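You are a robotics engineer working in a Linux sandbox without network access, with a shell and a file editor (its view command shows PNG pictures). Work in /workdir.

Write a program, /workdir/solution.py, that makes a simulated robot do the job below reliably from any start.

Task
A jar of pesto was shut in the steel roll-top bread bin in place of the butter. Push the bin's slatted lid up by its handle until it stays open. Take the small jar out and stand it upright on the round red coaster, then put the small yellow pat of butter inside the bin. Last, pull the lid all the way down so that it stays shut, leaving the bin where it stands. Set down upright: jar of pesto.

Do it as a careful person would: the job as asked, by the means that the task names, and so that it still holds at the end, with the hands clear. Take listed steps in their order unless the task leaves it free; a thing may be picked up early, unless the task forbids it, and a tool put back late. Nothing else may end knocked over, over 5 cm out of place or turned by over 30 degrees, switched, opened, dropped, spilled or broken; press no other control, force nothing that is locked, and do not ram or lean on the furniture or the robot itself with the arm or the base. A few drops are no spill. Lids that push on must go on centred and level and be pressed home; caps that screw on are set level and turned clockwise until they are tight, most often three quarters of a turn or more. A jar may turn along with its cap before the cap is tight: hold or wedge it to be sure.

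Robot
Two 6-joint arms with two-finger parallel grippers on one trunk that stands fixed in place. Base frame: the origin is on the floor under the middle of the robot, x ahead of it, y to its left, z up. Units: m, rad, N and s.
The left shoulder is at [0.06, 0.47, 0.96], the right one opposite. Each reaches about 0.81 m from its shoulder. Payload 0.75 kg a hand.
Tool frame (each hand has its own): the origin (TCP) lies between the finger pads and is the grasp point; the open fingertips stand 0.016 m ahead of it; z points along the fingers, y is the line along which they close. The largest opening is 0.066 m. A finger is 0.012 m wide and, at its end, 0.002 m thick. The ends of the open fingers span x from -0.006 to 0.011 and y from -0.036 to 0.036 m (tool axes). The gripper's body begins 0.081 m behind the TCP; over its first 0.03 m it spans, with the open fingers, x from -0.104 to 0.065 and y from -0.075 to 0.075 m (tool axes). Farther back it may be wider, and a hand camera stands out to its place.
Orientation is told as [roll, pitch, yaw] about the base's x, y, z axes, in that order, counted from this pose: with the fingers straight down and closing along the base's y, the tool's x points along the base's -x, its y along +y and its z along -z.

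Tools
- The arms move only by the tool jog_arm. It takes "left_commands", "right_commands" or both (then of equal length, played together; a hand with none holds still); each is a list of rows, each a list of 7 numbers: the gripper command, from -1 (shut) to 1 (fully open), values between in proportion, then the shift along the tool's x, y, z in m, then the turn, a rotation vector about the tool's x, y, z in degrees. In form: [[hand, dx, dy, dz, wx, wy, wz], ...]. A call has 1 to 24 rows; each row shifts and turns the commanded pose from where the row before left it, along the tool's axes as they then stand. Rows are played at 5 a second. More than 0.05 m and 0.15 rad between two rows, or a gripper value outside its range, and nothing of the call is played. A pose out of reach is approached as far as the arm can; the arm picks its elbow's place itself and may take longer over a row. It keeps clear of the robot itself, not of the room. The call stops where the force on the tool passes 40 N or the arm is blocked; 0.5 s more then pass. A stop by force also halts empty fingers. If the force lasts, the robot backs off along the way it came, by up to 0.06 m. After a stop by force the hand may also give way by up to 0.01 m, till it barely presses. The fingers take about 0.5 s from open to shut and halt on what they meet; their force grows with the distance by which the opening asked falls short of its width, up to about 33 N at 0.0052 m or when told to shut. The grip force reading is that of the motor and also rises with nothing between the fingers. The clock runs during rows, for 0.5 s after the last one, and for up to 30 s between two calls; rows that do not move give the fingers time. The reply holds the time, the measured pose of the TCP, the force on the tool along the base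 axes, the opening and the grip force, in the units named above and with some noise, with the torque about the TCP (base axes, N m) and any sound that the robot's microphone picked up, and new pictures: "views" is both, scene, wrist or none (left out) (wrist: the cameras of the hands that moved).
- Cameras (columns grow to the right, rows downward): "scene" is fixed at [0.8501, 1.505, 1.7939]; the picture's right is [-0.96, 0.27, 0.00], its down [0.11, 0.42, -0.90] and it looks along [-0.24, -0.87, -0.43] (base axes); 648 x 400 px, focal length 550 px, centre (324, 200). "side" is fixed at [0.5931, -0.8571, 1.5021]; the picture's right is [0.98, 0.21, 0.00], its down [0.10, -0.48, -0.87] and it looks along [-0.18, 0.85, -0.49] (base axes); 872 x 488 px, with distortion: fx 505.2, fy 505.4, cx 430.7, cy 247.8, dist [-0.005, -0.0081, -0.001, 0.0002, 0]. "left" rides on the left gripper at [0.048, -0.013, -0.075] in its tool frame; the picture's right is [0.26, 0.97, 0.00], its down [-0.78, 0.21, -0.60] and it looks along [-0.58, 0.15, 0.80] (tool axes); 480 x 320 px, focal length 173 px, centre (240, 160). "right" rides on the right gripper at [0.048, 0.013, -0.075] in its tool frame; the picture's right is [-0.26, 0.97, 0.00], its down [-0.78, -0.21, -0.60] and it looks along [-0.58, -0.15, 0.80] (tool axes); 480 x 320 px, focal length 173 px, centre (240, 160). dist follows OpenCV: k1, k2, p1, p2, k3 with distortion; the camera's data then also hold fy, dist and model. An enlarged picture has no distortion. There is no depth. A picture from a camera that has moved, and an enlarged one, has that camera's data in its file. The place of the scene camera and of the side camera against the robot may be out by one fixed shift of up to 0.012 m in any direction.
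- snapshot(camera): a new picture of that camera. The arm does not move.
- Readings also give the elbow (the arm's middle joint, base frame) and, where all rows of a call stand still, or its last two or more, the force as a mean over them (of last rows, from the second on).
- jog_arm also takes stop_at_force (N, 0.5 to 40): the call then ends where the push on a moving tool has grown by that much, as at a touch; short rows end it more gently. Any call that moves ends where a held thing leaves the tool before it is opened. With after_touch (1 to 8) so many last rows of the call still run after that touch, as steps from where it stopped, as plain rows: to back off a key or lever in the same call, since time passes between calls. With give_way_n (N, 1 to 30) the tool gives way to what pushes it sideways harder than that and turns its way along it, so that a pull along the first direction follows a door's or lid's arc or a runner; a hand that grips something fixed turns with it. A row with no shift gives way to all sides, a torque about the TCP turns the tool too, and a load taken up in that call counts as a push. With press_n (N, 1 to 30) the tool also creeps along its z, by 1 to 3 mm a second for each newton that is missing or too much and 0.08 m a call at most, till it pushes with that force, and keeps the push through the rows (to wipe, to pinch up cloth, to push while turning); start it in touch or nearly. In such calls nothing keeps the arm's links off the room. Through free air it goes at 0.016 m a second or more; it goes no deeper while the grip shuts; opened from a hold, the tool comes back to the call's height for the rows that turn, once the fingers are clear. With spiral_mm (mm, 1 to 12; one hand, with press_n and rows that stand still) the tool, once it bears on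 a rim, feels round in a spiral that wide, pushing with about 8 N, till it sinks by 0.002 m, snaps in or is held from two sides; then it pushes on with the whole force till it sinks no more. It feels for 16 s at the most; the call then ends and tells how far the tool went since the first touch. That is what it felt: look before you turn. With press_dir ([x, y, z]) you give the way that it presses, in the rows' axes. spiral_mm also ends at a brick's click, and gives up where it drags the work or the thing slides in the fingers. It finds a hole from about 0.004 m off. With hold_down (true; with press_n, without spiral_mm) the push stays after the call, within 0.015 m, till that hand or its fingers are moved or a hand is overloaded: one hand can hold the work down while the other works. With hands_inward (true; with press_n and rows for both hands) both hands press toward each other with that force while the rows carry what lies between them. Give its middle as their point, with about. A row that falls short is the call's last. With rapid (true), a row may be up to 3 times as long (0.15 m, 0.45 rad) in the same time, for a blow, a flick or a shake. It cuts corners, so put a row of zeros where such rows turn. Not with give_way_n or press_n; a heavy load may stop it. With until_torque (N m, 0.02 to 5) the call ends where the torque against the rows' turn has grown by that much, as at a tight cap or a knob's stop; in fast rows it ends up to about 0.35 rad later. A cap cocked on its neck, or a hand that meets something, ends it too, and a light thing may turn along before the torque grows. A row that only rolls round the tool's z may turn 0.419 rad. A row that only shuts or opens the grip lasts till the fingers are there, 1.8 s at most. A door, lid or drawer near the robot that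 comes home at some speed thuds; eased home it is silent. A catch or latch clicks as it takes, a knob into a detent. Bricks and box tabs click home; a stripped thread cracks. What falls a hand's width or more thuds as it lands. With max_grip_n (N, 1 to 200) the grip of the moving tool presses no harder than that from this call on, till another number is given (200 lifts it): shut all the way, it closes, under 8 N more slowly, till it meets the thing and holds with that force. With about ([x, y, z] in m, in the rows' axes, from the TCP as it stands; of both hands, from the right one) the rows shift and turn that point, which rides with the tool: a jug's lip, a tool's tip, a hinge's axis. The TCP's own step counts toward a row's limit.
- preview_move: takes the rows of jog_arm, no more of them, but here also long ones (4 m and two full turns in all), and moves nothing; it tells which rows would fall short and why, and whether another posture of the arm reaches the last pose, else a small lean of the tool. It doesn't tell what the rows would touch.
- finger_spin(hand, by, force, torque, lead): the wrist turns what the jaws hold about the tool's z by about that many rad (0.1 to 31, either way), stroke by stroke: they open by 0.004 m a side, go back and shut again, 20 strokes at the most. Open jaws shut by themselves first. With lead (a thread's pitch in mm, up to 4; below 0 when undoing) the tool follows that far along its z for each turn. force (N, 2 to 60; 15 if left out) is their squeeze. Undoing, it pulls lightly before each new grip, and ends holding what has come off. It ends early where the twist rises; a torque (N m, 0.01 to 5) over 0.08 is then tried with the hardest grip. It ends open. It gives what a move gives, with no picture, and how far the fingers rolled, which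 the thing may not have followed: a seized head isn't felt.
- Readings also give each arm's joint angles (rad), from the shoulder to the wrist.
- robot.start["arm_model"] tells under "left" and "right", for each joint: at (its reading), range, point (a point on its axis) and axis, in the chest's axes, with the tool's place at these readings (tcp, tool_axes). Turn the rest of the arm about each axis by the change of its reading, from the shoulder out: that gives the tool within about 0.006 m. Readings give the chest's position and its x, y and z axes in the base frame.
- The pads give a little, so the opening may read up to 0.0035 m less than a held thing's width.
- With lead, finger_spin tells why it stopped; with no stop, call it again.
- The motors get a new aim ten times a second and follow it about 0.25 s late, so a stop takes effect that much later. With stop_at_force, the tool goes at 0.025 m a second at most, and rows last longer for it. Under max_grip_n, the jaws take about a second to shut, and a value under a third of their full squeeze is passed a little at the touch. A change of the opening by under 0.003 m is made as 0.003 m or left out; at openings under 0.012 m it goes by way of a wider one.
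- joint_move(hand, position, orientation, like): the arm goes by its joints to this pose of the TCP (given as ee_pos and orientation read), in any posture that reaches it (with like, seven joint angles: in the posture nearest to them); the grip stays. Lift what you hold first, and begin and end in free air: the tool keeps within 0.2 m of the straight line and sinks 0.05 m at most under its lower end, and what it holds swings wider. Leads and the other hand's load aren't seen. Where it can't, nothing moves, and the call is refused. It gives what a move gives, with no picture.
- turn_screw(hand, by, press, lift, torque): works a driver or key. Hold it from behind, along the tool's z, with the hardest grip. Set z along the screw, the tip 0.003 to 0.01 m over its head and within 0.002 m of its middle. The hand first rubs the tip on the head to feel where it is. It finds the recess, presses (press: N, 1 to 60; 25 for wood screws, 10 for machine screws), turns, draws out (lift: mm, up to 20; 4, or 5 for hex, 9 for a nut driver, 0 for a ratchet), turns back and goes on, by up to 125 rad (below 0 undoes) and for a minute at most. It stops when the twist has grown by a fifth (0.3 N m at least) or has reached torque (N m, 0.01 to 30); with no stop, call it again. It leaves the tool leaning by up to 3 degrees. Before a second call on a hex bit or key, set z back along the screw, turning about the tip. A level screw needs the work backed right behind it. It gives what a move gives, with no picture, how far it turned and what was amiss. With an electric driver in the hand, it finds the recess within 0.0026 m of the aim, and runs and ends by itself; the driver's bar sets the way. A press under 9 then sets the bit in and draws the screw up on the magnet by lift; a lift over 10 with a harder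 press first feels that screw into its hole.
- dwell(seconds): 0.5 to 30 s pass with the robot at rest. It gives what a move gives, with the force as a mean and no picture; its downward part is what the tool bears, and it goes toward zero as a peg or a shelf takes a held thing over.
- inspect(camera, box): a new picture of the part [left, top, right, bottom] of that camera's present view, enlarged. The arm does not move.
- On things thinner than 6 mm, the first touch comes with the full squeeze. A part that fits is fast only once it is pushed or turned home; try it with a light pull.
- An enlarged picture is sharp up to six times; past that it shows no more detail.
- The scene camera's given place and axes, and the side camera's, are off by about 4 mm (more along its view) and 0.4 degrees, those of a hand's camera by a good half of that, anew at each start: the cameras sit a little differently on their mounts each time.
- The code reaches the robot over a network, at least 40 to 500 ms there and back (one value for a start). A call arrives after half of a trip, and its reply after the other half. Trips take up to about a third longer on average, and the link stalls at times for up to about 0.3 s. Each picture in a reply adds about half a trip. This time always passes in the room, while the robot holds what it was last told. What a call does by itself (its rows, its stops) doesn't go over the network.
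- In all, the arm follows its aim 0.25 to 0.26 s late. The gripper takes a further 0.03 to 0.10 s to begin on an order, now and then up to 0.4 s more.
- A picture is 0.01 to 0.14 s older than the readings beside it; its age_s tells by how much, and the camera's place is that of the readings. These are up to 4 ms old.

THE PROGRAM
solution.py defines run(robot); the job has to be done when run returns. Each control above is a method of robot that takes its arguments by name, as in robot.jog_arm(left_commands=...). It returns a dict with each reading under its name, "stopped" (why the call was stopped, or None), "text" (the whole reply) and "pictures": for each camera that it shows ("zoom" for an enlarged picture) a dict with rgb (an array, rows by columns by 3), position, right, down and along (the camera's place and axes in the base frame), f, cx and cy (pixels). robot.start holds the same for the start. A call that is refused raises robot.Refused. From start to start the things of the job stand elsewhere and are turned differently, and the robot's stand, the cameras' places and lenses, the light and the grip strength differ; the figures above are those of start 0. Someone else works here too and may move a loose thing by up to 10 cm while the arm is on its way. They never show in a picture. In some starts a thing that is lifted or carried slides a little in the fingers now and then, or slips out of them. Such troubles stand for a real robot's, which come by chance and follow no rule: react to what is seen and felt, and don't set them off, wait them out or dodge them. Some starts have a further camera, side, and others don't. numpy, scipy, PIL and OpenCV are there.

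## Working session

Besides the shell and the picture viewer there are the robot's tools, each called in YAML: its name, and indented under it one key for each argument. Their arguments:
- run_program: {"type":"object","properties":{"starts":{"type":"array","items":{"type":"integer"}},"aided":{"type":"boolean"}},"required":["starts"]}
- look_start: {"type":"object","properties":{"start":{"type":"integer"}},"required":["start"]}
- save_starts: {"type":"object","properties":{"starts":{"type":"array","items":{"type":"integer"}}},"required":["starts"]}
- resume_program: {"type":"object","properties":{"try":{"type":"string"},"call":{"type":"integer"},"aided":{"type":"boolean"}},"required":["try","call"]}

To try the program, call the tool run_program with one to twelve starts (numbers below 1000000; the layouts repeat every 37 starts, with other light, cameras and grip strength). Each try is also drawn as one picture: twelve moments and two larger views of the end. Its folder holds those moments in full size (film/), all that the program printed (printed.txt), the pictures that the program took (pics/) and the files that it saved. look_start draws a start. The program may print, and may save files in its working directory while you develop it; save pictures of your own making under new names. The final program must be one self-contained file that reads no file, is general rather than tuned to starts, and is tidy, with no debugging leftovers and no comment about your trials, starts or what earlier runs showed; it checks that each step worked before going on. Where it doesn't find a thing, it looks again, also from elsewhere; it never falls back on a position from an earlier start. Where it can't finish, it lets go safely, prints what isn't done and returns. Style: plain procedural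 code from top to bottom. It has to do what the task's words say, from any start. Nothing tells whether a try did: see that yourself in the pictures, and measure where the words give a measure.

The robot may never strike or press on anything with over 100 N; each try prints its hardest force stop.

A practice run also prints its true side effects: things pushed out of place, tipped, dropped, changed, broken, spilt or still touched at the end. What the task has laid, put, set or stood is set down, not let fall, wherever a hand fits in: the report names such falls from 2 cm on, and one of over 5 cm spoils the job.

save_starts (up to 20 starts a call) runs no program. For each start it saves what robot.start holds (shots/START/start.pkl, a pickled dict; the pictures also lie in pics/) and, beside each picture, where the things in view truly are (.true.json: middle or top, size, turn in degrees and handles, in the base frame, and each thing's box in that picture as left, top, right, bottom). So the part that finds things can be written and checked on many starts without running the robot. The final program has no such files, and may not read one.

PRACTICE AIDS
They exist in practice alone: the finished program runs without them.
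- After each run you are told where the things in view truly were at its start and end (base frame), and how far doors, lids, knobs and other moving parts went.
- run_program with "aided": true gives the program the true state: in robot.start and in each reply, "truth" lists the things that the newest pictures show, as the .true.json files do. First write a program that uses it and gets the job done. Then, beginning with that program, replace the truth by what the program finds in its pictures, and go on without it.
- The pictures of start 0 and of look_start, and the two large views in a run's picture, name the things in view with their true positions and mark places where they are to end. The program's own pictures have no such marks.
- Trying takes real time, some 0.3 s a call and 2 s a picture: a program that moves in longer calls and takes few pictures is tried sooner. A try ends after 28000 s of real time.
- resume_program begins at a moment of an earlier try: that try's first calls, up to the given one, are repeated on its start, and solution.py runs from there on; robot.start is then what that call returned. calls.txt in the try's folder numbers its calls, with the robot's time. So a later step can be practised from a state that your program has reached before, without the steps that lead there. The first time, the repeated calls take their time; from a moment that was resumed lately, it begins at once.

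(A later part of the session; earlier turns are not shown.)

```bash
cd /workdir && cat src/c_things.py src/c_zplan.py
```

```text
# ---------------------------------------------------------------- seeing the jar, the coaster and the butter

def circle(radius, height, count=32):
    arc = np.arange(count) * 2 * np.pi / count
    return columns(radius * np.cos(arc), radius * np.sin(arc), height)


def coloured_part(name):
    """Points round the part of a thing that has its colour, counted from the middle of its foot."""
    if name == "jar":
        return np.vstack([circle(CAP_RADIUS, JAR_HEIGHT - CAP_HEIGHT), circle(CAP_RADIUS, JAR_HEIGHT)])
    if name == "coaster":
        return circle(COASTER_RED, COASTER_HEIGHT)
    return np.array([[x, y, z] for x in (-0.5, 0.5) for y in (-0.5, 0.5) for z in (0, 1)]) * BUTTER


def on_ground(place, name):
    """The point under this place at the height of what a thing would stand on there."""
    foot = np.r_[place[:2], COUNTER]
    x, y, _ = to_bin(foot)
    if abs(x) < 0.116 and abs(y) < 0.183:
        return foot + BIN_FLOOR * UP
    if name != "coaster" and "coaster" in THINGS and norm(foot - THINGS["coaster"]["foot"]) < COASTER_RADIUS:
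        return foot + COASTER_HEIGHT * UP
    return foot


def blobs(mask, most):
    _, labels, stats, _ = cv2.connectedComponentsWithStats(mask.astype(np.uint8), connectivity=4)
    return [labels == label for label in np.argsort(-stats[1:, 4])[:most] + 1 if stats[label, 4] >= 20]


def halves(mask):
    """The two parts of a patch that has a waist, as where the jar's cap shows against the coaster."""
    contour = max(cv2.findContours(mask.astype(np.uint8), cv2.RETR_EXTERNAL, cv2.CHAIN_APPROX_NONE)[0], key=len)[:, 0]
    hull = cv2.convexHull(contour)
    depth = np.array([cv2.pointPolygonTest(hull, (float(x), float(y)), True) for x, y in contour])
    bays = (np.cumsum(depth < 0.5) % (depth < 0.5).sum())
    first = np.argmax(depth)
    second = np.argmax(depth * (bays != bays[first]))
    if depth[first] < 2.5 or depth[second] < 1:
        return []
    return blobs(cv2.line(mask.astype(np.uint8), contour[first].tolist(), contour[second].tolist(), 0), 2)


def patches(picture, name):
    """The picture's patches of the thing's colour, as masks. Red ones with a cork rim are the coaster's."""
    rgb = cv2.GaussianBlur(picture["rgb"].astype(np.float32), (0, 0), 0.6)
    lit = rgb[(rgb.min(axis=2) > 60) & (rgb.max(axis=2) < 245)]
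    if len(lit):
        rgb /= np.median(lit / lit.mean(axis=1, keepdims=True), axis=0)
    red, green, blue = rgb.transpose(2, 0, 1)
    cork = (green - blue > 0.1 * red + 3) & (red > 1.15 * green) & (red > 45)
    if name == "butter":
        strength, bright = green - blue - 1.5 * np.maximum(np.abs(red - 1.06 * green) - 0.1 * green, 0), green
    else:
        strength, bright = red - green - 1.5 * np.maximum(np.abs(green - blue) - 2, 0), red
    purity = strength / (bright + 15)
    edge, core = {"jar": (0.17, 0.42), "coaster": (0.24, 0.36), "butter": (0.13, 0.22)}[name]
    coloured = (purity > edge) & (strength > 0.45 * cv2.dilate(strength, np.ones((5, 5))))
    coloured = cv2.morphologyEx(coloured.astype(np.uint8), cv2.MORPH_CLOSE, np.ones((3, 3)))
    for blob in blobs(coloured, 25):
        for mask in [blob] + ([] if name == "butter" else halves(blob)):
            rim = (cv2.dilate(mask.astype(np.uint8), np.ones((5, 5))) > 0) & ~blob & ~picture["hidden"]
            corked = cork[rim].sum() > 0.3 * rim.sum()
            if (purity[mask] > core).sum() >= 20 and (name == "butter" or corked == (name == "coaster")):
                yield mask


def outline_of(picture, mask, margin):
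    """Directions in the picture, and how far the patch reaches along each, where nothing cuts it off."""
    rows, cols = np.nonzero(mask)
    ways = circle(1, 0, 36)[:, :2]
    reach = columns(cols + 0.5, rows + 0.5) @ ways.T
    cut = np.ones(mask.shape, bool)
    cut[2:-2, 2:-2] = False
    cut = (cut | picture["hidden"])[rows, cols]
    whole = ~(cut[:, None] & (reach > reach.max(axis=0) - 0.7)).any(axis=0)
    return ways[whole], reach.max(axis=0)[whole] + margin


def fit_outline(picture, outline, name, foot, heading):
    """Shift and turn the thing till its outline is the patch's. Returns its foot, its heading and how well it fits."""
    (ways, reach), part = outline, coloured_part(name)
    middle, distance = part.mean(axis=0), norm(foot - picture["position"])
    slack, lean = 0.7 + 0.0008 * picture["f"] / distance, 0.0 if name == "coaster" else 0.04

    def misfit(guess):
        turn = rot([*lean * guess[4:], 0]) @ rot(guess[3] * UP)
        pixels = project(picture, (part - middle) @ turn.T + middle + foot + guess[:3])
        return np.r_[(pixels @ ways.T).max(axis=0) - reach, guess[4:], np.full(6, guess[2] / (0.002 + 0.012 * distance))]

    guess = np.array([0, 0, 0, heading, 0, 0])
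    for loss, scale in (("soft_l1", slack), ("cauchy", slack / 2)):
        fitted = least_squares(misfit, guess, x_scale=[0.01, 0.01, 0.01, 0.5, 5, 5], loss=loss, f_scale=scale, max_nfev=40)
        guess = fitted.x
    off, raised = fitted.fun[:len(ways)] / slack, fitted.fun[-1]
    sure = (np.exp(-0.5 * off ** 2).sum() - 2 * (off < -2.5).sum()) / 36 - 0.03 * raised ** 2 - 0.003 * norm(guess[4:]) ** 2
    return foot + guess[:3], np.degrees(guess[3]), sure


def spot(picture, name):
    """Where the picture shows the thing standing: its foot, its heading and how sure that is; or None."""
    part, least, found = coloured_part(name), 0.3 if name == "coaster" else 0.45, []
    for mask in patches(picture, name):
        rows, cols = np.nonzero(mask)
        ray = camera_axes(picture) @ [cols.mean() + 0.5 - picture["cx"], rows.mean() + 0.5 - picture["cy"], picture["f"]]
        outline = outline_of(picture, mask, 1.4 if name == "butter" else 0.4)
        if len(outline[0]) < 36 * least:
            continue
        sizes = [np.ptp(part, axis=0).max(), max(np.ptp(rows), np.ptp(cols))]
        place = picture["position"] + ray * min(sizes[0] / sizes[1], 1.0) - part.mean(axis=0)
        for heading in (0.0, 0.8, 1.6, 2.4) if name == "butter" else (0.0,):
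            foot = place
            for _ in range(2):
                foot, turn, sure = fit_outline(picture, outline, name, on_ground(foot, name), heading)
            (x, y, _), distance = to_bin(foot), norm(foot - picture["position"])
            if -0.25 < x < 0.22 and -0.75 < y < 0.3 and distance < 0.5:
                found.append({"foot": on_ground(foot, name), "dz": (foot - on_ground(foot, name))[2], "heading": turn, "sure": sure, "range": distance})
    trace_spot(picture, name, found)
    return max((one for one in found if one["sure"] > least), key=lambda one: one["sure"], default=None)


def shape_of(name):
    """Points round a whole thing, counted from the middle of its foot."""
    if name == "jar":
        return np.vstack([circle(JAR_RADIUS, z, 10) for z in np.linspace(0, JAR_HEIGHT, 4)])
    return coloured_part(name)


def hide(picture, points):
    mask = np.zeros(picture["hidden"].shape, np.uint8)
    cv2.fillConvexPoly(mask, cv2.convexHull(project(picture, points).astype(np.int32)), 1)
    picture["hidden"] = picture["hidden"] | (cv2.dilate(mask, np.ones((3, 3))) > 0)


def look(robot, hand, wanted):
    """The things in this hand's picture. Each is noted, unless it isn't wanted and a closer sighting agrees with it."""
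    picture, seen = hand_picture(robot, hand), {}
    for name in ("jar", "butter", "coaster"):
        new, old = spot(picture, name), THINGS.get(name)
        if new is None:
            continue
        seen[name] = new
        if name == wanted or old is None or new["range"] < old["range"] or norm(new["foot"] - old["foot"]) > 0.1 * new["range"]:
            THINGS[name] = new
        if name == "jar":
            hide(picture, shape_of(name) + new["foot"])
    trace_look(hand, picture, seen)
    return seen
# ---------------------------------------------------------------- room for the hand

def block(x, y, z, step=0.016):
    grid = [np.linspace(a, b, int(np.ceil((b - a) / step)) + 1) for a, b in (x, y, z)]
    points = np.stack(np.meshgrid(*grid), -1).reshape(-1, 3)
    return points[((points == points.min(axis=0)) | (points == points.max(axis=0))).any(axis=1)]


def hand_points(hand, width):
    """Points on the fingers, rail, both camera bodies and wrist, in tool axes."""
    fingers = []
    for z in np.linspace(0.016, -0.08, 8):
        broad = np.interp(z, [-0.08, -0.06, -0.045, 0.016], [0.012, 0.02, 0.029, 0.006])
        thick = np.interp(z, [-0.035, 0.016], [0.025, 0.003])
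        fingers += [[x, s * (width / 2 + y), z] for x in (-broad, broad) for y in (0, thick) for s in (-1, 1)]
    camera = 0.013 * SIDE[hand]
    return np.vstack([fingers, block((-0.032, 0.032), (-0.075, 0.075), (-0.111, -0.081), 0.03),
                      block((0.04, 0.065), (camera - 0.012, camera + 0.012), (-0.095, -0.07), 0.03),
                      block((-0.104, -0.05), (-0.022, 0.022), (-0.125, -0.075), 0.03),
                      block((-0.035, 0.035), (-0.04, 0.04), (-0.24, -0.12), 0.045)])


def body_of(hand):
    return np.vstack([hand_points(hand, ARM[hand]["opening"]), ARM[hand]["load"]])


def counter_edge():
    return min(from_bin([[-0.135, -0.186, 0], [-0.135, 0.186, 0]])[:, 0])


def gaps(points, ignored=None):
    """How far each point is from the bin, its lid, the counter and the things that stand about."""
    local = to_bin(points).astype(np.float32)
    x, y, z = local[..., 0], np.abs(local[..., 1]), local[..., 2]
    beside = np.maximum(y - 0.186, 0)
    outside = np.where(x < 0, np.hypot(x, np.maximum(z - 0.01, 0)) - 0.117, np.maximum(z - 0.127, x - 0.112))
    near = np.hypot(np.maximum(outside, 0), np.maximum(np.abs(y - 0.183) - 0.003, 0))
    roof = np.hypot(np.maximum(np.abs(x - 0.0625) - 0.0495, 0), z - 0.123)
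    bar = with_lid(BAR, KNOWN[LID])
    handle = np.hypot(np.hypot(x - bar[0], z - bar[2]), np.maximum(y - 0.05, 0)) - 0.005
    shut = with_lid(local, -KNOWN[LID]).astype(np.float32)
    ahead, up = 0.002 - shut[..., 0], shut[..., 2] - 0.01
    lid = np.hypot(np.hypot(np.maximum(ahead, 0), np.maximum(up, 0)) - 0.123, np.minimum(np.minimum(ahead, up), 0))
    ground = np.where((y < 0.19) & (x > -0.125), BIN_FLOOR, 0)
    counter = np.hypot(np.maximum(counter_edge() - points[..., 0], 0), np.maximum(z - ground + 0.004, 0))
    clutter = np.maximum(0.175 - x, z - 0.35)
    found = [near, np.hypot(np.minimum(roof, lid), beside), handle, counter, clutter]
    for name, (radius, height) in (("jar", (JAR_RADIUS, JAR_HEIGHT)), ("butter", (0.02, BUTTER[2]))):
        if name in THINGS and name != ignored:
            way = points - THINGS[name]["foot"]
            found.append(np.hypot(np.maximum(np.hypot(way[..., 0], way[..., 1]) - radius, 0), np.maximum(way[..., 2] - height, 0)))
    return np.maximum(np.min(found, axis=0), 0)


def trouble(hand, poses, body, ignored=None):
    """A cost for each pose that soars as the body comes near something or a joint near the end of its range."""
    points, axes = poses
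    crowding = 4 * np.exp(-gaps(points[:, None] + body @ axes.transpose(0, 2, 1), ignored) / 0.0035).sum(axis=1)
    q = inverse(hand, points, axes)
    slack = columns(q[:, 2] - 0.72, q[:, 4] - 0.22, 2.1 - q[:, 4], 2.4 - np.abs(q[:, 3]), 2.7 - np.abs(q[:, 5]))
    return crowding + np.exp(-np.maximum(slack, -0.5) / 0.08).sum(axis=1)


def route(hand, start, goal):
    """Poses for a short way from start to goal that keeps clear of everything, and a load low and over the counter."""
    shares, body, loaded = np.linspace(0, 1, 31), body_of(hand), len(ARM[hand]["load"]) > 0
    straight, axes = between(start, goal, shares)
    tents = np.array([np.interp(shares, [0, 0.3, 0.7, 1], np.eye(4)[k]) for k in (1, 2)]).T

    def poses(guesses):
        detours = (tents @ guesses.reshape(-1, 2, 4)).reshape(-1, 4)
        count = len(detours) // len(shares)
        return np.tile(straight, (count, 1)) + detours[:, :3], np.tile(axes, (count, 1, 1)) @ rot(np.outer(detours[:, 3], [0, 1, 0]))

    def score(guesses, stage):
        points, turns = poses(guesses)
        costs = trouble(hand, (points, turns), body) + 0.075
        if loaded:
            costs += 2 * (points[:, 2] - COUNTER) + 5 * np.clip(counter_edge() + 0.02 - points[:, 0], 0, 0.04)
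        costs, points, q = (part.reshape(len(guesses), len(shares), -1) for part in (costs, points, inverse(hand, points, turns)))
        steps = np.linalg.norm(np.diff(points, axis=1), axis=2, keepdims=True) + 0.002
        swerve = 0.1 * (np.diff(q, axis=1) ** 2).sum(axis=(1, 2)) + (0.2 if loaded else 0.05) * (guesses[:, 3::4] ** 2).sum(axis=1)
        return -((costs[:, 1:] + costs[:, :-1]) * steps).sum(axis=(1, 2)) - swerve

    if trouble(hand, (straight, axes), body).max() < 0.05:
        return [goal]
    best, fit = search(score, np.tile([0.15, 0.15, 0.15, 0.35], 2), range(10), 400, 100)
    points, turns = poses(best)
    trace_route(hand, points, turns, body, best)
    return [(points[9], turns[9]), (points[21], turns[21]), goal]


def go(robot, hand, goal, speed=0.15, within=0.012):
    """Take the hand, with what it holds, round everything to a pose in free air. True if it got there."""
    return move(robot, hand, route(hand, true_pose(hand), goal), speed, within)


def easiest(cost_of, spread, fuss):
    """The variation of up to `spread` that costs least, where going to the limit of one costs `fuss`; and its cost."""
    def score(guesses, stage):
        return -cost_of(*guesses.T) - fuss * ((guesses / spread) ** 2 + (guesses / spread) ** 12).sum(axis=1) / 2

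    best, fit = search(score, np.array(spread), range(6), 600, 150)
    return best, -fit


def view_of(hand, target, distance, pitch, turn):
    """A pose near the one asked for, from which the hand's camera sees the target between the open fingers."""
    body = body_of(hand)

    def pose(farther, steeper, turned):
        axes = tool_axes(heading_to(hand, target) + turn + turned, pitch + steeper)
        seen = np.multiply.outer(distance + farther, [-0.25, 0, 0.97]) + [0.048, 0, -0.075]
        return target - np.einsum("...ij,...j->...i", axes, seen), axes

    return pose(*easiest(lambda *change: trouble(hand, pose(*change), body), [0.1, 30, 40], 1.0)[0])


def bring_out(robot, hand):
    """Make room for this hand by sending the other one home."""
    for other, arm in ARM.items():
        if other != hand and norm(arm["read"][0] - arm["home"][0]) > 0.08:
            go(robot, other, arm["home"], within=0.03)
```

```bash
cd /workdir && cat src/d_lid.py src/d_move.py src/x_run.py src/z_dev.py
```

```text
# ---------------------------------------------------------------- the lid

def handle_pose(angle, back=0.0, above=0.0):
    """The left tool's pose for holding the handle's bar with the lid at `angle`, or short of that by `back`."""
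    bar = with_lid(BAR, angle)
    way = bar - to_bin(SHOULDER["left"])
    slant = np.radians(max(-32, np.degrees(np.arctan2(way[1], way[0])) + np.interp(angle, [1.0, 1.8], [28, 10])))
    pitch = np.radians(np.interp(angle, [0, LID_OPEN], [15, 37]))
    closing = np.array([np.sin(pitch), 0, np.cos(pitch)])
    fingers = np.array([np.cos(slant) * np.cos(pitch), np.sin(slant), -np.cos(slant) * np.sin(pitch)])
    axes = np.c_[np.cross(closing, fingers), closing, fingers]
    return from_bin(bar - (back + 0.002) * fingers + above * closing), bin_pose()[1] @ axes


def handle_arc(start, end):
    return [handle_pose(angle) for angle in np.linspace(start, end, int(abs(end - start) / 0.1) + 2)[1:]]


def angle_in_hand():
    """The lid's angle, told from where the left hand holds its handle."""
    x, _, z = to_bin(true_pose("left")[0]) - HINGE
    return np.arctan2(z, -x) - np.arctan2(BAR[2] - HINGE[2], -BAR[0])


def see_bin(robot, hand):
    """Look at the bin, from elsewhere too if need be, and learn how its lid stands. False if no view shows it."""
    bring_out(robot, hand)
    expected = KNOWN[LID]
    for pitch, distance, turn in ((57, 0.26, 25), (45, 0.3, 10), (65, 0.33, 35)):
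        KNOWN[LID] = expected
        set_fingers(robot, hand, WIDEST)
        go(robot, hand, view_of(hand, from_bin([-0.09, -0.02 * SIDE[hand], 0.06]), distance, pitch, -turn * SIDE[hand]), within=0.03)
        for KNOWN[LID] in (expected, 0.0 if expected > 0.8 else LID_OPEN):
            if sight_on_bin(robot, hand):
                return True
        doubt_bin(0.01, 0.1)
    KNOWN[LID] = expected
    return False


def holds_handle():
    return 0.002 < ARM["left"]["opening"] < 0.013


def swing_lid(robot, goal):
    """Take the handle with the left hand, lead it along its arc to `goal` and let go."""
    above = 0.002 * KNOWN[LID] / LID_OPEN
    set_fingers(robot, "left", 0.034 if KNOWN[LID] < 0.8 else 0.026)
    if not go(robot, "left", handle_pose(KNOWN[LID], APPROACH, above), within=0.005):
        return
    if KNOWN[LID] < 0.1:
        sight_on_bin(robot, "left")
    move(robot, "left", [handle_pose(KNOWN[LID], 0.0, above)], 0.05, 0.003)
    set_fingers(robot, "left", 0.0, 5)
    angle = KNOWN[LID]
    for stop, speed in ((goal + 0.2 * np.sign(angle - goal), 0.07), (goal, 0.015)):
        for attempt in range(3):
            if not holds_handle():
                break
            stopped = travel(robot, "left", handle_arc(angle, stop), speed, free=False)
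            angle = angle_in_hand() if stopped else stop
            if not stopped:
                break
    if goal == 0 and holds_handle():
        point, axes = handle_pose(0.0)
        travel(robot, "left", [(point - 0.009 * UP, axes)], 0.01, free=False)
    KNOWN[LID] = np.clip(angle_in_hand(), 0, LID_OPEN + 0.03)
    trace("!lid %.1f" % np.degrees(angle_in_hand()), ARM["left"]["opening"], _lid())
    doubt_bin(0.002, 0.02)
    set_fingers(robot, "left", 0.03 if KNOWN[LID] < 0.8 else 0.02)
    move(robot, "left", [handle_pose(KNOWN[LID], APPROACH, 0.003 * KNOWN[LID] / LID_OPEN)], 0.05)


def set_lid(robot, goal, slack):
    """Swing the lid until a look shows it staying within `slack` of the goal. False if that doesn't come about."""
    for attempt in range(4):
        if not see_bin(robot, "left"):
            return False
        if abs(KNOWN[LID] - goal) < slack:
            return True
        if attempt < 3:
            swing_lid(robot, goal)
    return False


# ---------------------------------------------------------------- carrying the jar and the butter

def hold_pose(name, foot, heading, pitch, back=0.0):
    """The tool's pose for holding a thing that stands at `foot`, or short of that by `back`."""
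    axes = tool_axes(heading, pitch)
    return foot + HOLD[name]["height"] * UP - (HOLD[name]["pad"] + back) * axes[..., 2], axes


def hold_trouble(hand, name, opening, foot, heading, pitch):
    body = hand_points(hand, opening)
    body = body[body[:, 2] < -0.02]
    return sum(trouble(hand, hold_pose(name, foot + up * UP, heading, pitch, back), body, name)
               for up, back in ((0, 0), (LIFT, 0), (0, APPROACH))) / 1.5


def plan_leg(hand, name, thing, target, room=(0, 0)):
    """The easiest way for one hand to take a thing to within `room` of the target: its poses' terms and a cost."""
    hold = HOLD[name]

    def plan(steeper, first, last, tilt, x, y):
        foot = target + columns(x * room[0], y * room[1], 0) @ bin_pose()[1].T
        return ((thing["foot"], heading_to(hand, thing["foot"]) + first, hold["pitch"] + steeper),
                (foot, heading_to(hand, target) + last, hold["pitch"] + steeper + tilt * hold["tilt"]))

    def cost_of(*change):
        take, put = plan(*change)
        skew = (take[1] - thing["heading"] + 45) % 90 - 45 if name == "butter" else 0
        return hold_trouble(hand, name, hold["wide"], *take) + hold_trouble(hand, name, hold["loose"], *put) + (skew / 18) ** 2

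    best, cost = easiest(cost_of, [16, 65, 65, 1, 1, 1], 0.5)
    take, put = plan(*best)
    return {"hand": hand, "take": take, "put": put, "cost": cost}


def direct_leg(name, thing, target, room=(0, 0)):
    return min((plan_leg(hand, name, thing, target, room) for hand in ARM), key=lambda leg: leg["cost"])


def next_leg(name, thing, target, room):
    """The first leg of the easiest way to the target: straight there, or by a stop where it is gripped anew."""
    legs = [dict(direct_leg(name, thing, target, room), last=True)]
    if legs[0]["cost"] > 1.5:
        stops = [from_bin([HOLD[name]["radius"] - 0.112, y, BIN_FLOOR]) for y in (-0.08, -0.1, -0.12, -0.135)]
        stops += [np.r_[KNOWN[0] - 0.075, from_bin([-0.075, y, 0])[1], COUNTER] for y in (-0.24, -0.27, -0.3, -0.4)]
        for foot in stops:
            if all(norm((foot - other["foot"])[:2]) > (0.02 if key == name else 0.075) for key, other in THINGS.items()):
                leg = direct_leg(name, thing, foot)
                rest = direct_leg(name, {"foot": foot, "heading": leg["put"][1]}, target, room)
                legs.append(dict(leg, cost=leg["cost"] + rest["cost"] + 0.7, last=False))
    return min(legs, key=lambda leg: leg["cost"])


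def find(robot, hand, name):
    """Look for a thing where it was last seen, then all over. Returns all that its picture shows, or nothing."""
    views = [(hand, THINGS[name]["foot"], *how) for how in ((0.24, 55, 0), (0.32, 65, -20))] if name in THINGS else []
    places = (-0.06, -0.3, -0.45, -0.6, 0.08) if name == "jar" else (-0.3, -0.45, -0.6, -0.06, 0.08)
    views += [("right", from_bin([-0.03, y, 0.0]), 0.32, 55, turn) for turn in (-10, -35) for y in places]
    for hand, target, distance, pitch, turn in views:
        bring_out(robot, hand)
        set_fingers(robot, hand, WIDEST)
        go(robot, hand, view_of(hand, target + 0.02 * UP, distance, pitch, turn * SIDE[hand]), within=0.03)
        seen = look(robot, hand, name)
        if name in seen:
            return seen
    return {}


def let_go(robot, hand, width):
    """Open the fingers and draw them straight back."""
    ARM[hand]["load"] = np.zeros((0, 3))
    set_fingers(robot, hand, width)
    point, axes = true_pose(hand)
    move(robot, hand, [(point - APPROACH * axes[:, 2] + 0.004 * UP, axes)], 0.05)


def line_up(robot, hand, name, planned, heading, pitch):
    """Stand the open hand before the thing, as a close look shows it. False if it isn't about where it was planned for."""
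    foot = planned
    for attempt in range(3):
        if not go(robot, hand, hold_pose(name, foot, heading, pitch, APPROACH), within=0.006):
            return False
        if name not in look(robot, hand, name) or norm(THINGS[name]["foot"] - planned) > 0.025:
            return False
        shift, foot = norm(THINGS[name]["foot"] - foot), THINGS[name]["foot"]
        if shift < 0.009:
            break
    return move(robot, hand, [hold_pose(name, foot, heading, pitch, 0.045)], 0.05, 0.003)


def pick_up(robot, hand, name, planned, heading, pitch):
    """Grip the thing and lift it. True if it is in the hand then."""
    arm, hold = ARM[hand], HOLD[name]
    bring_out(robot, hand)
    set_fingers(robot, hand, hold["wide"])
    if not line_up(robot, hand, name, planned, heading, pitch):
        return False
    foot = THINGS[name]["foot"]
    point, axes = hold_pose(name, foot, heading, pitch)
    travel(robot, hand, [(point, axes)], 0.04, free=False)
    trace_grip("before", hand, name, foot)
    if set_fingers(robot, hand, 0.0, hold["force"]) > hold["width"] + 0.008:
        travel(robot, hand, [(point + 0.004 * UP, axes)], 0.005, free=False)
    trace_grip("gripped", hand, name, foot)
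    if abs(arm["opening"] - hold["width"]) < 0.012:
        travel(robot, hand, [(point + LIFT * UP - back * axes[:, 2], axes) for back in (0.0, 0.025)], 0.035)
    if abs(arm["opening"] - hold["width"]) > 0.012:
        let_go(robot, hand, hold["wide"])
        return False
    arm.update(load=(shape_of(name) @ rot(np.radians(heading) * UP).T + foot - point) @ axes, held=arm["opening"])
    del THINGS[name]
    return True


def place_below(hand, name, pitch):
    """The foot, heading and pitch for putting the held thing straight down, and whether there is room for that."""
    point, axes = true_pose(hand)
    foot, heading = on_ground(point + HOLD[name]["pad"] * axes[:, 2], name), np.degrees(np.arctan2(axes[1, 2], axes[0, 2]))
    solid = foot[0] > counter_edge() + 0.03 and abs(abs(to_bin(foot)[1]) - 0.183) > HOLD[name]["radius"] + 0.005
    return (foot, heading, pitch), solid and hold_trouble(hand, name, HOLD[name]["loose"], foot, np.array([heading]), pitch) < WORST


def put_down(robot, hand, name, foot, heading, pitch):
    """Lower the held thing, if it is still there, till it bears on what is under it; then let go."""
    point, axes = hold_pose(name, foot, heading, pitch)
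    first, last = true_pose(hand)[0][2], point[2] - 0.004
    for point[2] in np.linspace(first, last, int(abs(first - last) / 0.008) + 2)[1:]:
        if ARM[hand]["opening"] < 0.01 or travel(robot, hand, [(point, axes)], 0.025, free=False):
            break
        if true_pose(hand)[0][2] > point[2] + 0.008:
            break
    trace_grip("down", hand, name, foot)
    THINGS[name] = {"foot": foot, "heading": heading, "range": 1.0}
    let_go(robot, hand, HOLD[name]["loose"])


def carry(robot, name, leg):
    """Pick a thing up and put it down as planned. If it slips or the way is barred, put it down where it is."""
    hand, arm, sunk = leg["hand"], ARM[leg["hand"]], 0.0
    trace("!leg", name, hand, "%.1f" % leg["cost"], np.round(leg["take"][1:]), np.round(leg["put"][1:]), np.round(to_bin(leg["put"][0])[:2], 3))
    if not pick_up(robot, hand, name, *leg["take"]):
        trace("!no pick")
        return
    for place in (leg["put"], leg["put"], leg["take"]):
        foot, heading, pitch = place
        if go(robot, hand, hold_pose(name, foot + (HOVER + sunk) * UP, heading, pitch), 0.1, 0.004):
            break
        place, room = place_below(hand, name, pitch)
        trace("!lost", arm["opening"], room, np.round(to_bin(true_pose(hand)[0]), 3))
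        if room or arm["opening"] < 0.01:
            break
        if has_slipped(hand):
            sunk = HOLD[name]["height"] / 2
            arm.update(load=arm["load"] - sunk * true_pose(hand)[1][2], held=arm["opening"])
    put_down(robot, hand, name, *place)


def goal_of(name):
    """Where a thing is to stand, and how much room there is round that spot."""
    if name == "jar":
        return THINGS["coaster"]["foot"] + COASTER_HEIGHT * UP, (0.003, 0.003)
    return from_bin([-0.05, -0.06, BIN_FLOOR]), (0.03, 0.07)


def is_in_place(name, seen):
    if name == "jar":
        return norm((seen["jar"]["foot"] - seen.get("coaster", THINGS["coaster"])["foot"])[:2]) < 0.017
    x, y, _ = to_bin(seen["butter"]["foot"])
    return -0.087 < x < 0.1 and abs(y) < 0.18


def make_way(robot):
    """Move the butter aside if the jar, once on the coaster, would keep the hand from it."""
    for attempt in range(3):
        jar, THINGS["jar"] = THINGS["jar"], {"foot": goal_of("jar")[0]}
        aside = {"foot": np.r_[KNOWN[0] - 0.03, THINGS["coaster"]["foot"][1] - 0.18, COUNTER], "heading": 0.0}
        now, then = (direct_leg("butter", thing, aside["foot"])["cost"] for thing in (THINGS["butter"], aside))
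        THINGS["jar"] = jar
        leg = direct_leg("butter", THINGS["butter"], aside["foot"])
        trace("clear", now, then, leg["cost"])
        if now < max(then, leg["cost"]) + 2 or leg["cost"] > WORST:
            return
        carry(robot, "butter", leg)
        find(robot, leg["hand"], "butter")


def bring(robot, name):
    """Carry a thing to its place, leg by leg, until a look shows it there. False if that doesn't come about."""
    hand = "right"
    for attempt in range(9):
        seen = find(robot, hand, name)
        if not seen or is_in_place(name, seen):
            return bool(seen)
        if name == "jar" and not is_in_place("butter", THINGS):
            make_way(robot)
        leg = next_leg(name, THINGS[name], *goal_of(name))
        if name == "jar" and leg["last"]:
            find(robot, leg["hand"], "coaster")
            leg = plan_leg(leg["hand"], name, THINGS[name], *goal_of(name))
        hand = leg["hand"]
        if leg["cost"] < WORST:
            carry(robot, name, leg)
    return False


# ---------------------------------------------------------------- the job

def do_job(robot):
    """Do the steps in their order. Returns what isn't done, or None."""
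    for hand in ARM:
        sight_on_fingers(robot, hand)
    if not any(find_bin(robot) for attempt in range(3)) or not see_bin(robot, "right"):
        return "The bread bin wasn't found; nothing is done."
    if not set_lid(robot, LID_OPEN, np.radians(7)):
        return "The lid doesn't stay open; the jar and the butter aren't moved."
    see_bin(robot, "right")
    for name in ("coaster", "butter"):
        if name not in THINGS and not find(robot, "right", name):
            return f"The {name} wasn't found; the jar and the butter aren't moved and the lid is open."
    if not bring(robot, "jar"):
        return "The jar isn't on the coaster, the butter isn't in the bin and the lid is open."
    if not bring(robot, "butter"):
        return "The butter isn't in the bin and the lid is open."
    if not bring(robot, "jar"):
        return "The jar is no longer on the coaster and the lid is open."
    if not set_lid(robot, 0.0, np.radians(2)):
        return "The lid isn't shut."
    return None


def run(robot):
    begin(robot)
    undone = do_job(robot)
    for hand, arm in ARM.items():
        go(robot, hand, arm["home"], within=0.03)
    print(undone or "Done: the jar stands on the coaster, the butter is in the bin and the lid is shut.")
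import pickle as _pickle
_LOG = []
_T = [0.0]
_OUT = []
def trace(*a):
    line = f"[{_T[0]:.0f}] " + " ".join(str(x) for x in a)
    _OUT.append(line)
    if a[0] in ("stopped", "!lost", "!no pick", "!sound"):
        print(line)
def trace_fit(picture, spots, offsets):
    im = cv2.resize(picture["rgb"], None, fx=2, fy=2, interpolation=cv2.INTER_CUBIC)
    for u, o in zip(spots, offsets):
        if np.abs(u).max() < 1000:
            cv2.circle(im, tuple(np.round(u * 2 - .5).astype(int)), 1, (0, 255, 0) if abs(o) < 1 else (255, 0, 0) if o == o else (0, 100, 255), -1)
    trace_picture("fit", im)
def trace_picture(name, im):
    cv2.imwrite(f"dbg_{len(_LOG):03d}_{name}.jpg", np.ascontiguousarray(im[:, :, ::-1]))
def trace_known(hand):
    trace("   known", np.round(KNOWN[:2], 4), np.round(np.degrees(KNOWN[2:4]), 1), np.round(np.degrees(KNOWN[JOINTS[hand]]), 1), np.round(KNOWN[LENS[hand]] * 1000, 1), _lid())
def trace_route(hand, path, axes, body, best):
    g = gaps(path[:, None] + body @ axes.transpose(0, 2, 1)).min(axis=1)
    q = inverse(hand, path, axes)
    trace("route", hand, np.round(best, 2), "gap %.0f (ends %.0f %.0f) elbow %.2f wrist %.2f roll %.2f" % (g.min() * 1000, g[0] * 1000, g[-1] * 1000, q[:, 2].min(), q[:, 4].min(), np.abs(q[:, 3]).max()))
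_NAMES = {"jar": "jar of pesto", "coaster": "cork coaster", "butter": "butter pat"}
_SP = []
def _err(name, foot):
    t, L = _truth(_NAMES[name]), _truth("bread bin lid")
    if not t or not L: return ""
    return np.round(1000 * (to_bin(foot)[:2] - ((np.array(t["centre"]) - L["pivot"]) @ rot(UP * np.arctan2(-L["axis"][0], L["axis"][1])))[:2])).astype(int)
def trace_spot(picture, name, found):
    if found:
        b = max(found, key=lambda one: one["sure"])
        if b["sure"] > 0: _SP.append((name, b))
def trace_look(hand, picture, seen):
    im = cv2.resize(picture["rgb"], None, fx=2, fy=2, interpolation=cv2.INTER_CUBIC)
    cs, _ = cv2.findContours(cv2.resize(picture["hidden"].astype(np.uint8), None, fx=2, fy=2), cv2.RETR_LIST, cv2.CHAIN_APPROX_NONE)
    cv2.drawContours(im, cs, -1, (0, 80, 255), 1)
    out = []
    for name, b in _SP:
        u = project(picture, coloured_part(name) @ rot(UP * np.radians(b["heading"])).T + b["foot"]) * 2
        cv2.polylines(im, [cv2.convexHull(u.astype(np.int32))], True, (0, 255, 0) if name in seen else (255, 0, 255), 1)
        out += [name, "%.2f d%.2f z%.0f" % (b["sure"], b["range"], 1000 * b["dz"]), np.round(to_bin(b["foot"])[:2], 3), _err(name, b["foot"]), "|"]
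    _SP.clear()
    trace("look", len(_LOG), hand, *out)
    trace_picture("look", im)
def trace_grip(what, hand, name, foot):
    trace("grip", what, hand, name, "opening", ARM[hand]["opening"], "tcp-foot", np.round((true_pose(hand)[0] - foot) * 1000, 1))
def _truth(name):
    for _, _, r, _ in _LOG[::-1]:
        for t in r.get("truth") or []:
            if t["name"] == name: return t
def _lid():
    L = _truth("bread bin lid")
    return L and (L["pivot"][:2], round(float(np.degrees(np.arctan2(-L["axis"][0], L["axis"][1]))), 1), L["now"])
class _Spy:
    def __init__(s, r):
        s.r, s.start, s.Refused = r, r.start, r.Refused
        _LOG.append(("start", {}, r.start, None))
    def __getattr__(s, n):
        def f(**k):
            import copy
            state = copy.deepcopy((ARM, KNOWN, DOUBT, THINGS))
            o = getattr(s.r, n)(**k)
            _T[0] = o.get("time_s") or _T[0]
            _LOG.append((n, k, o, state))
            for line in o["text"].split("\n"):
                if "sound" in line.lower() or "heard" in line.lower(): trace("!sound", line)
            return o
        return f
_run = run
def run(robot):
    try:
        _run(_Spy(robot))
    finally:
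        trace("!end")
        _pickle.dump(_LOG, open("log.pkl", "wb"))
        open("trace.txt", "w").write("\n".join(_OUT) + "\n")
```

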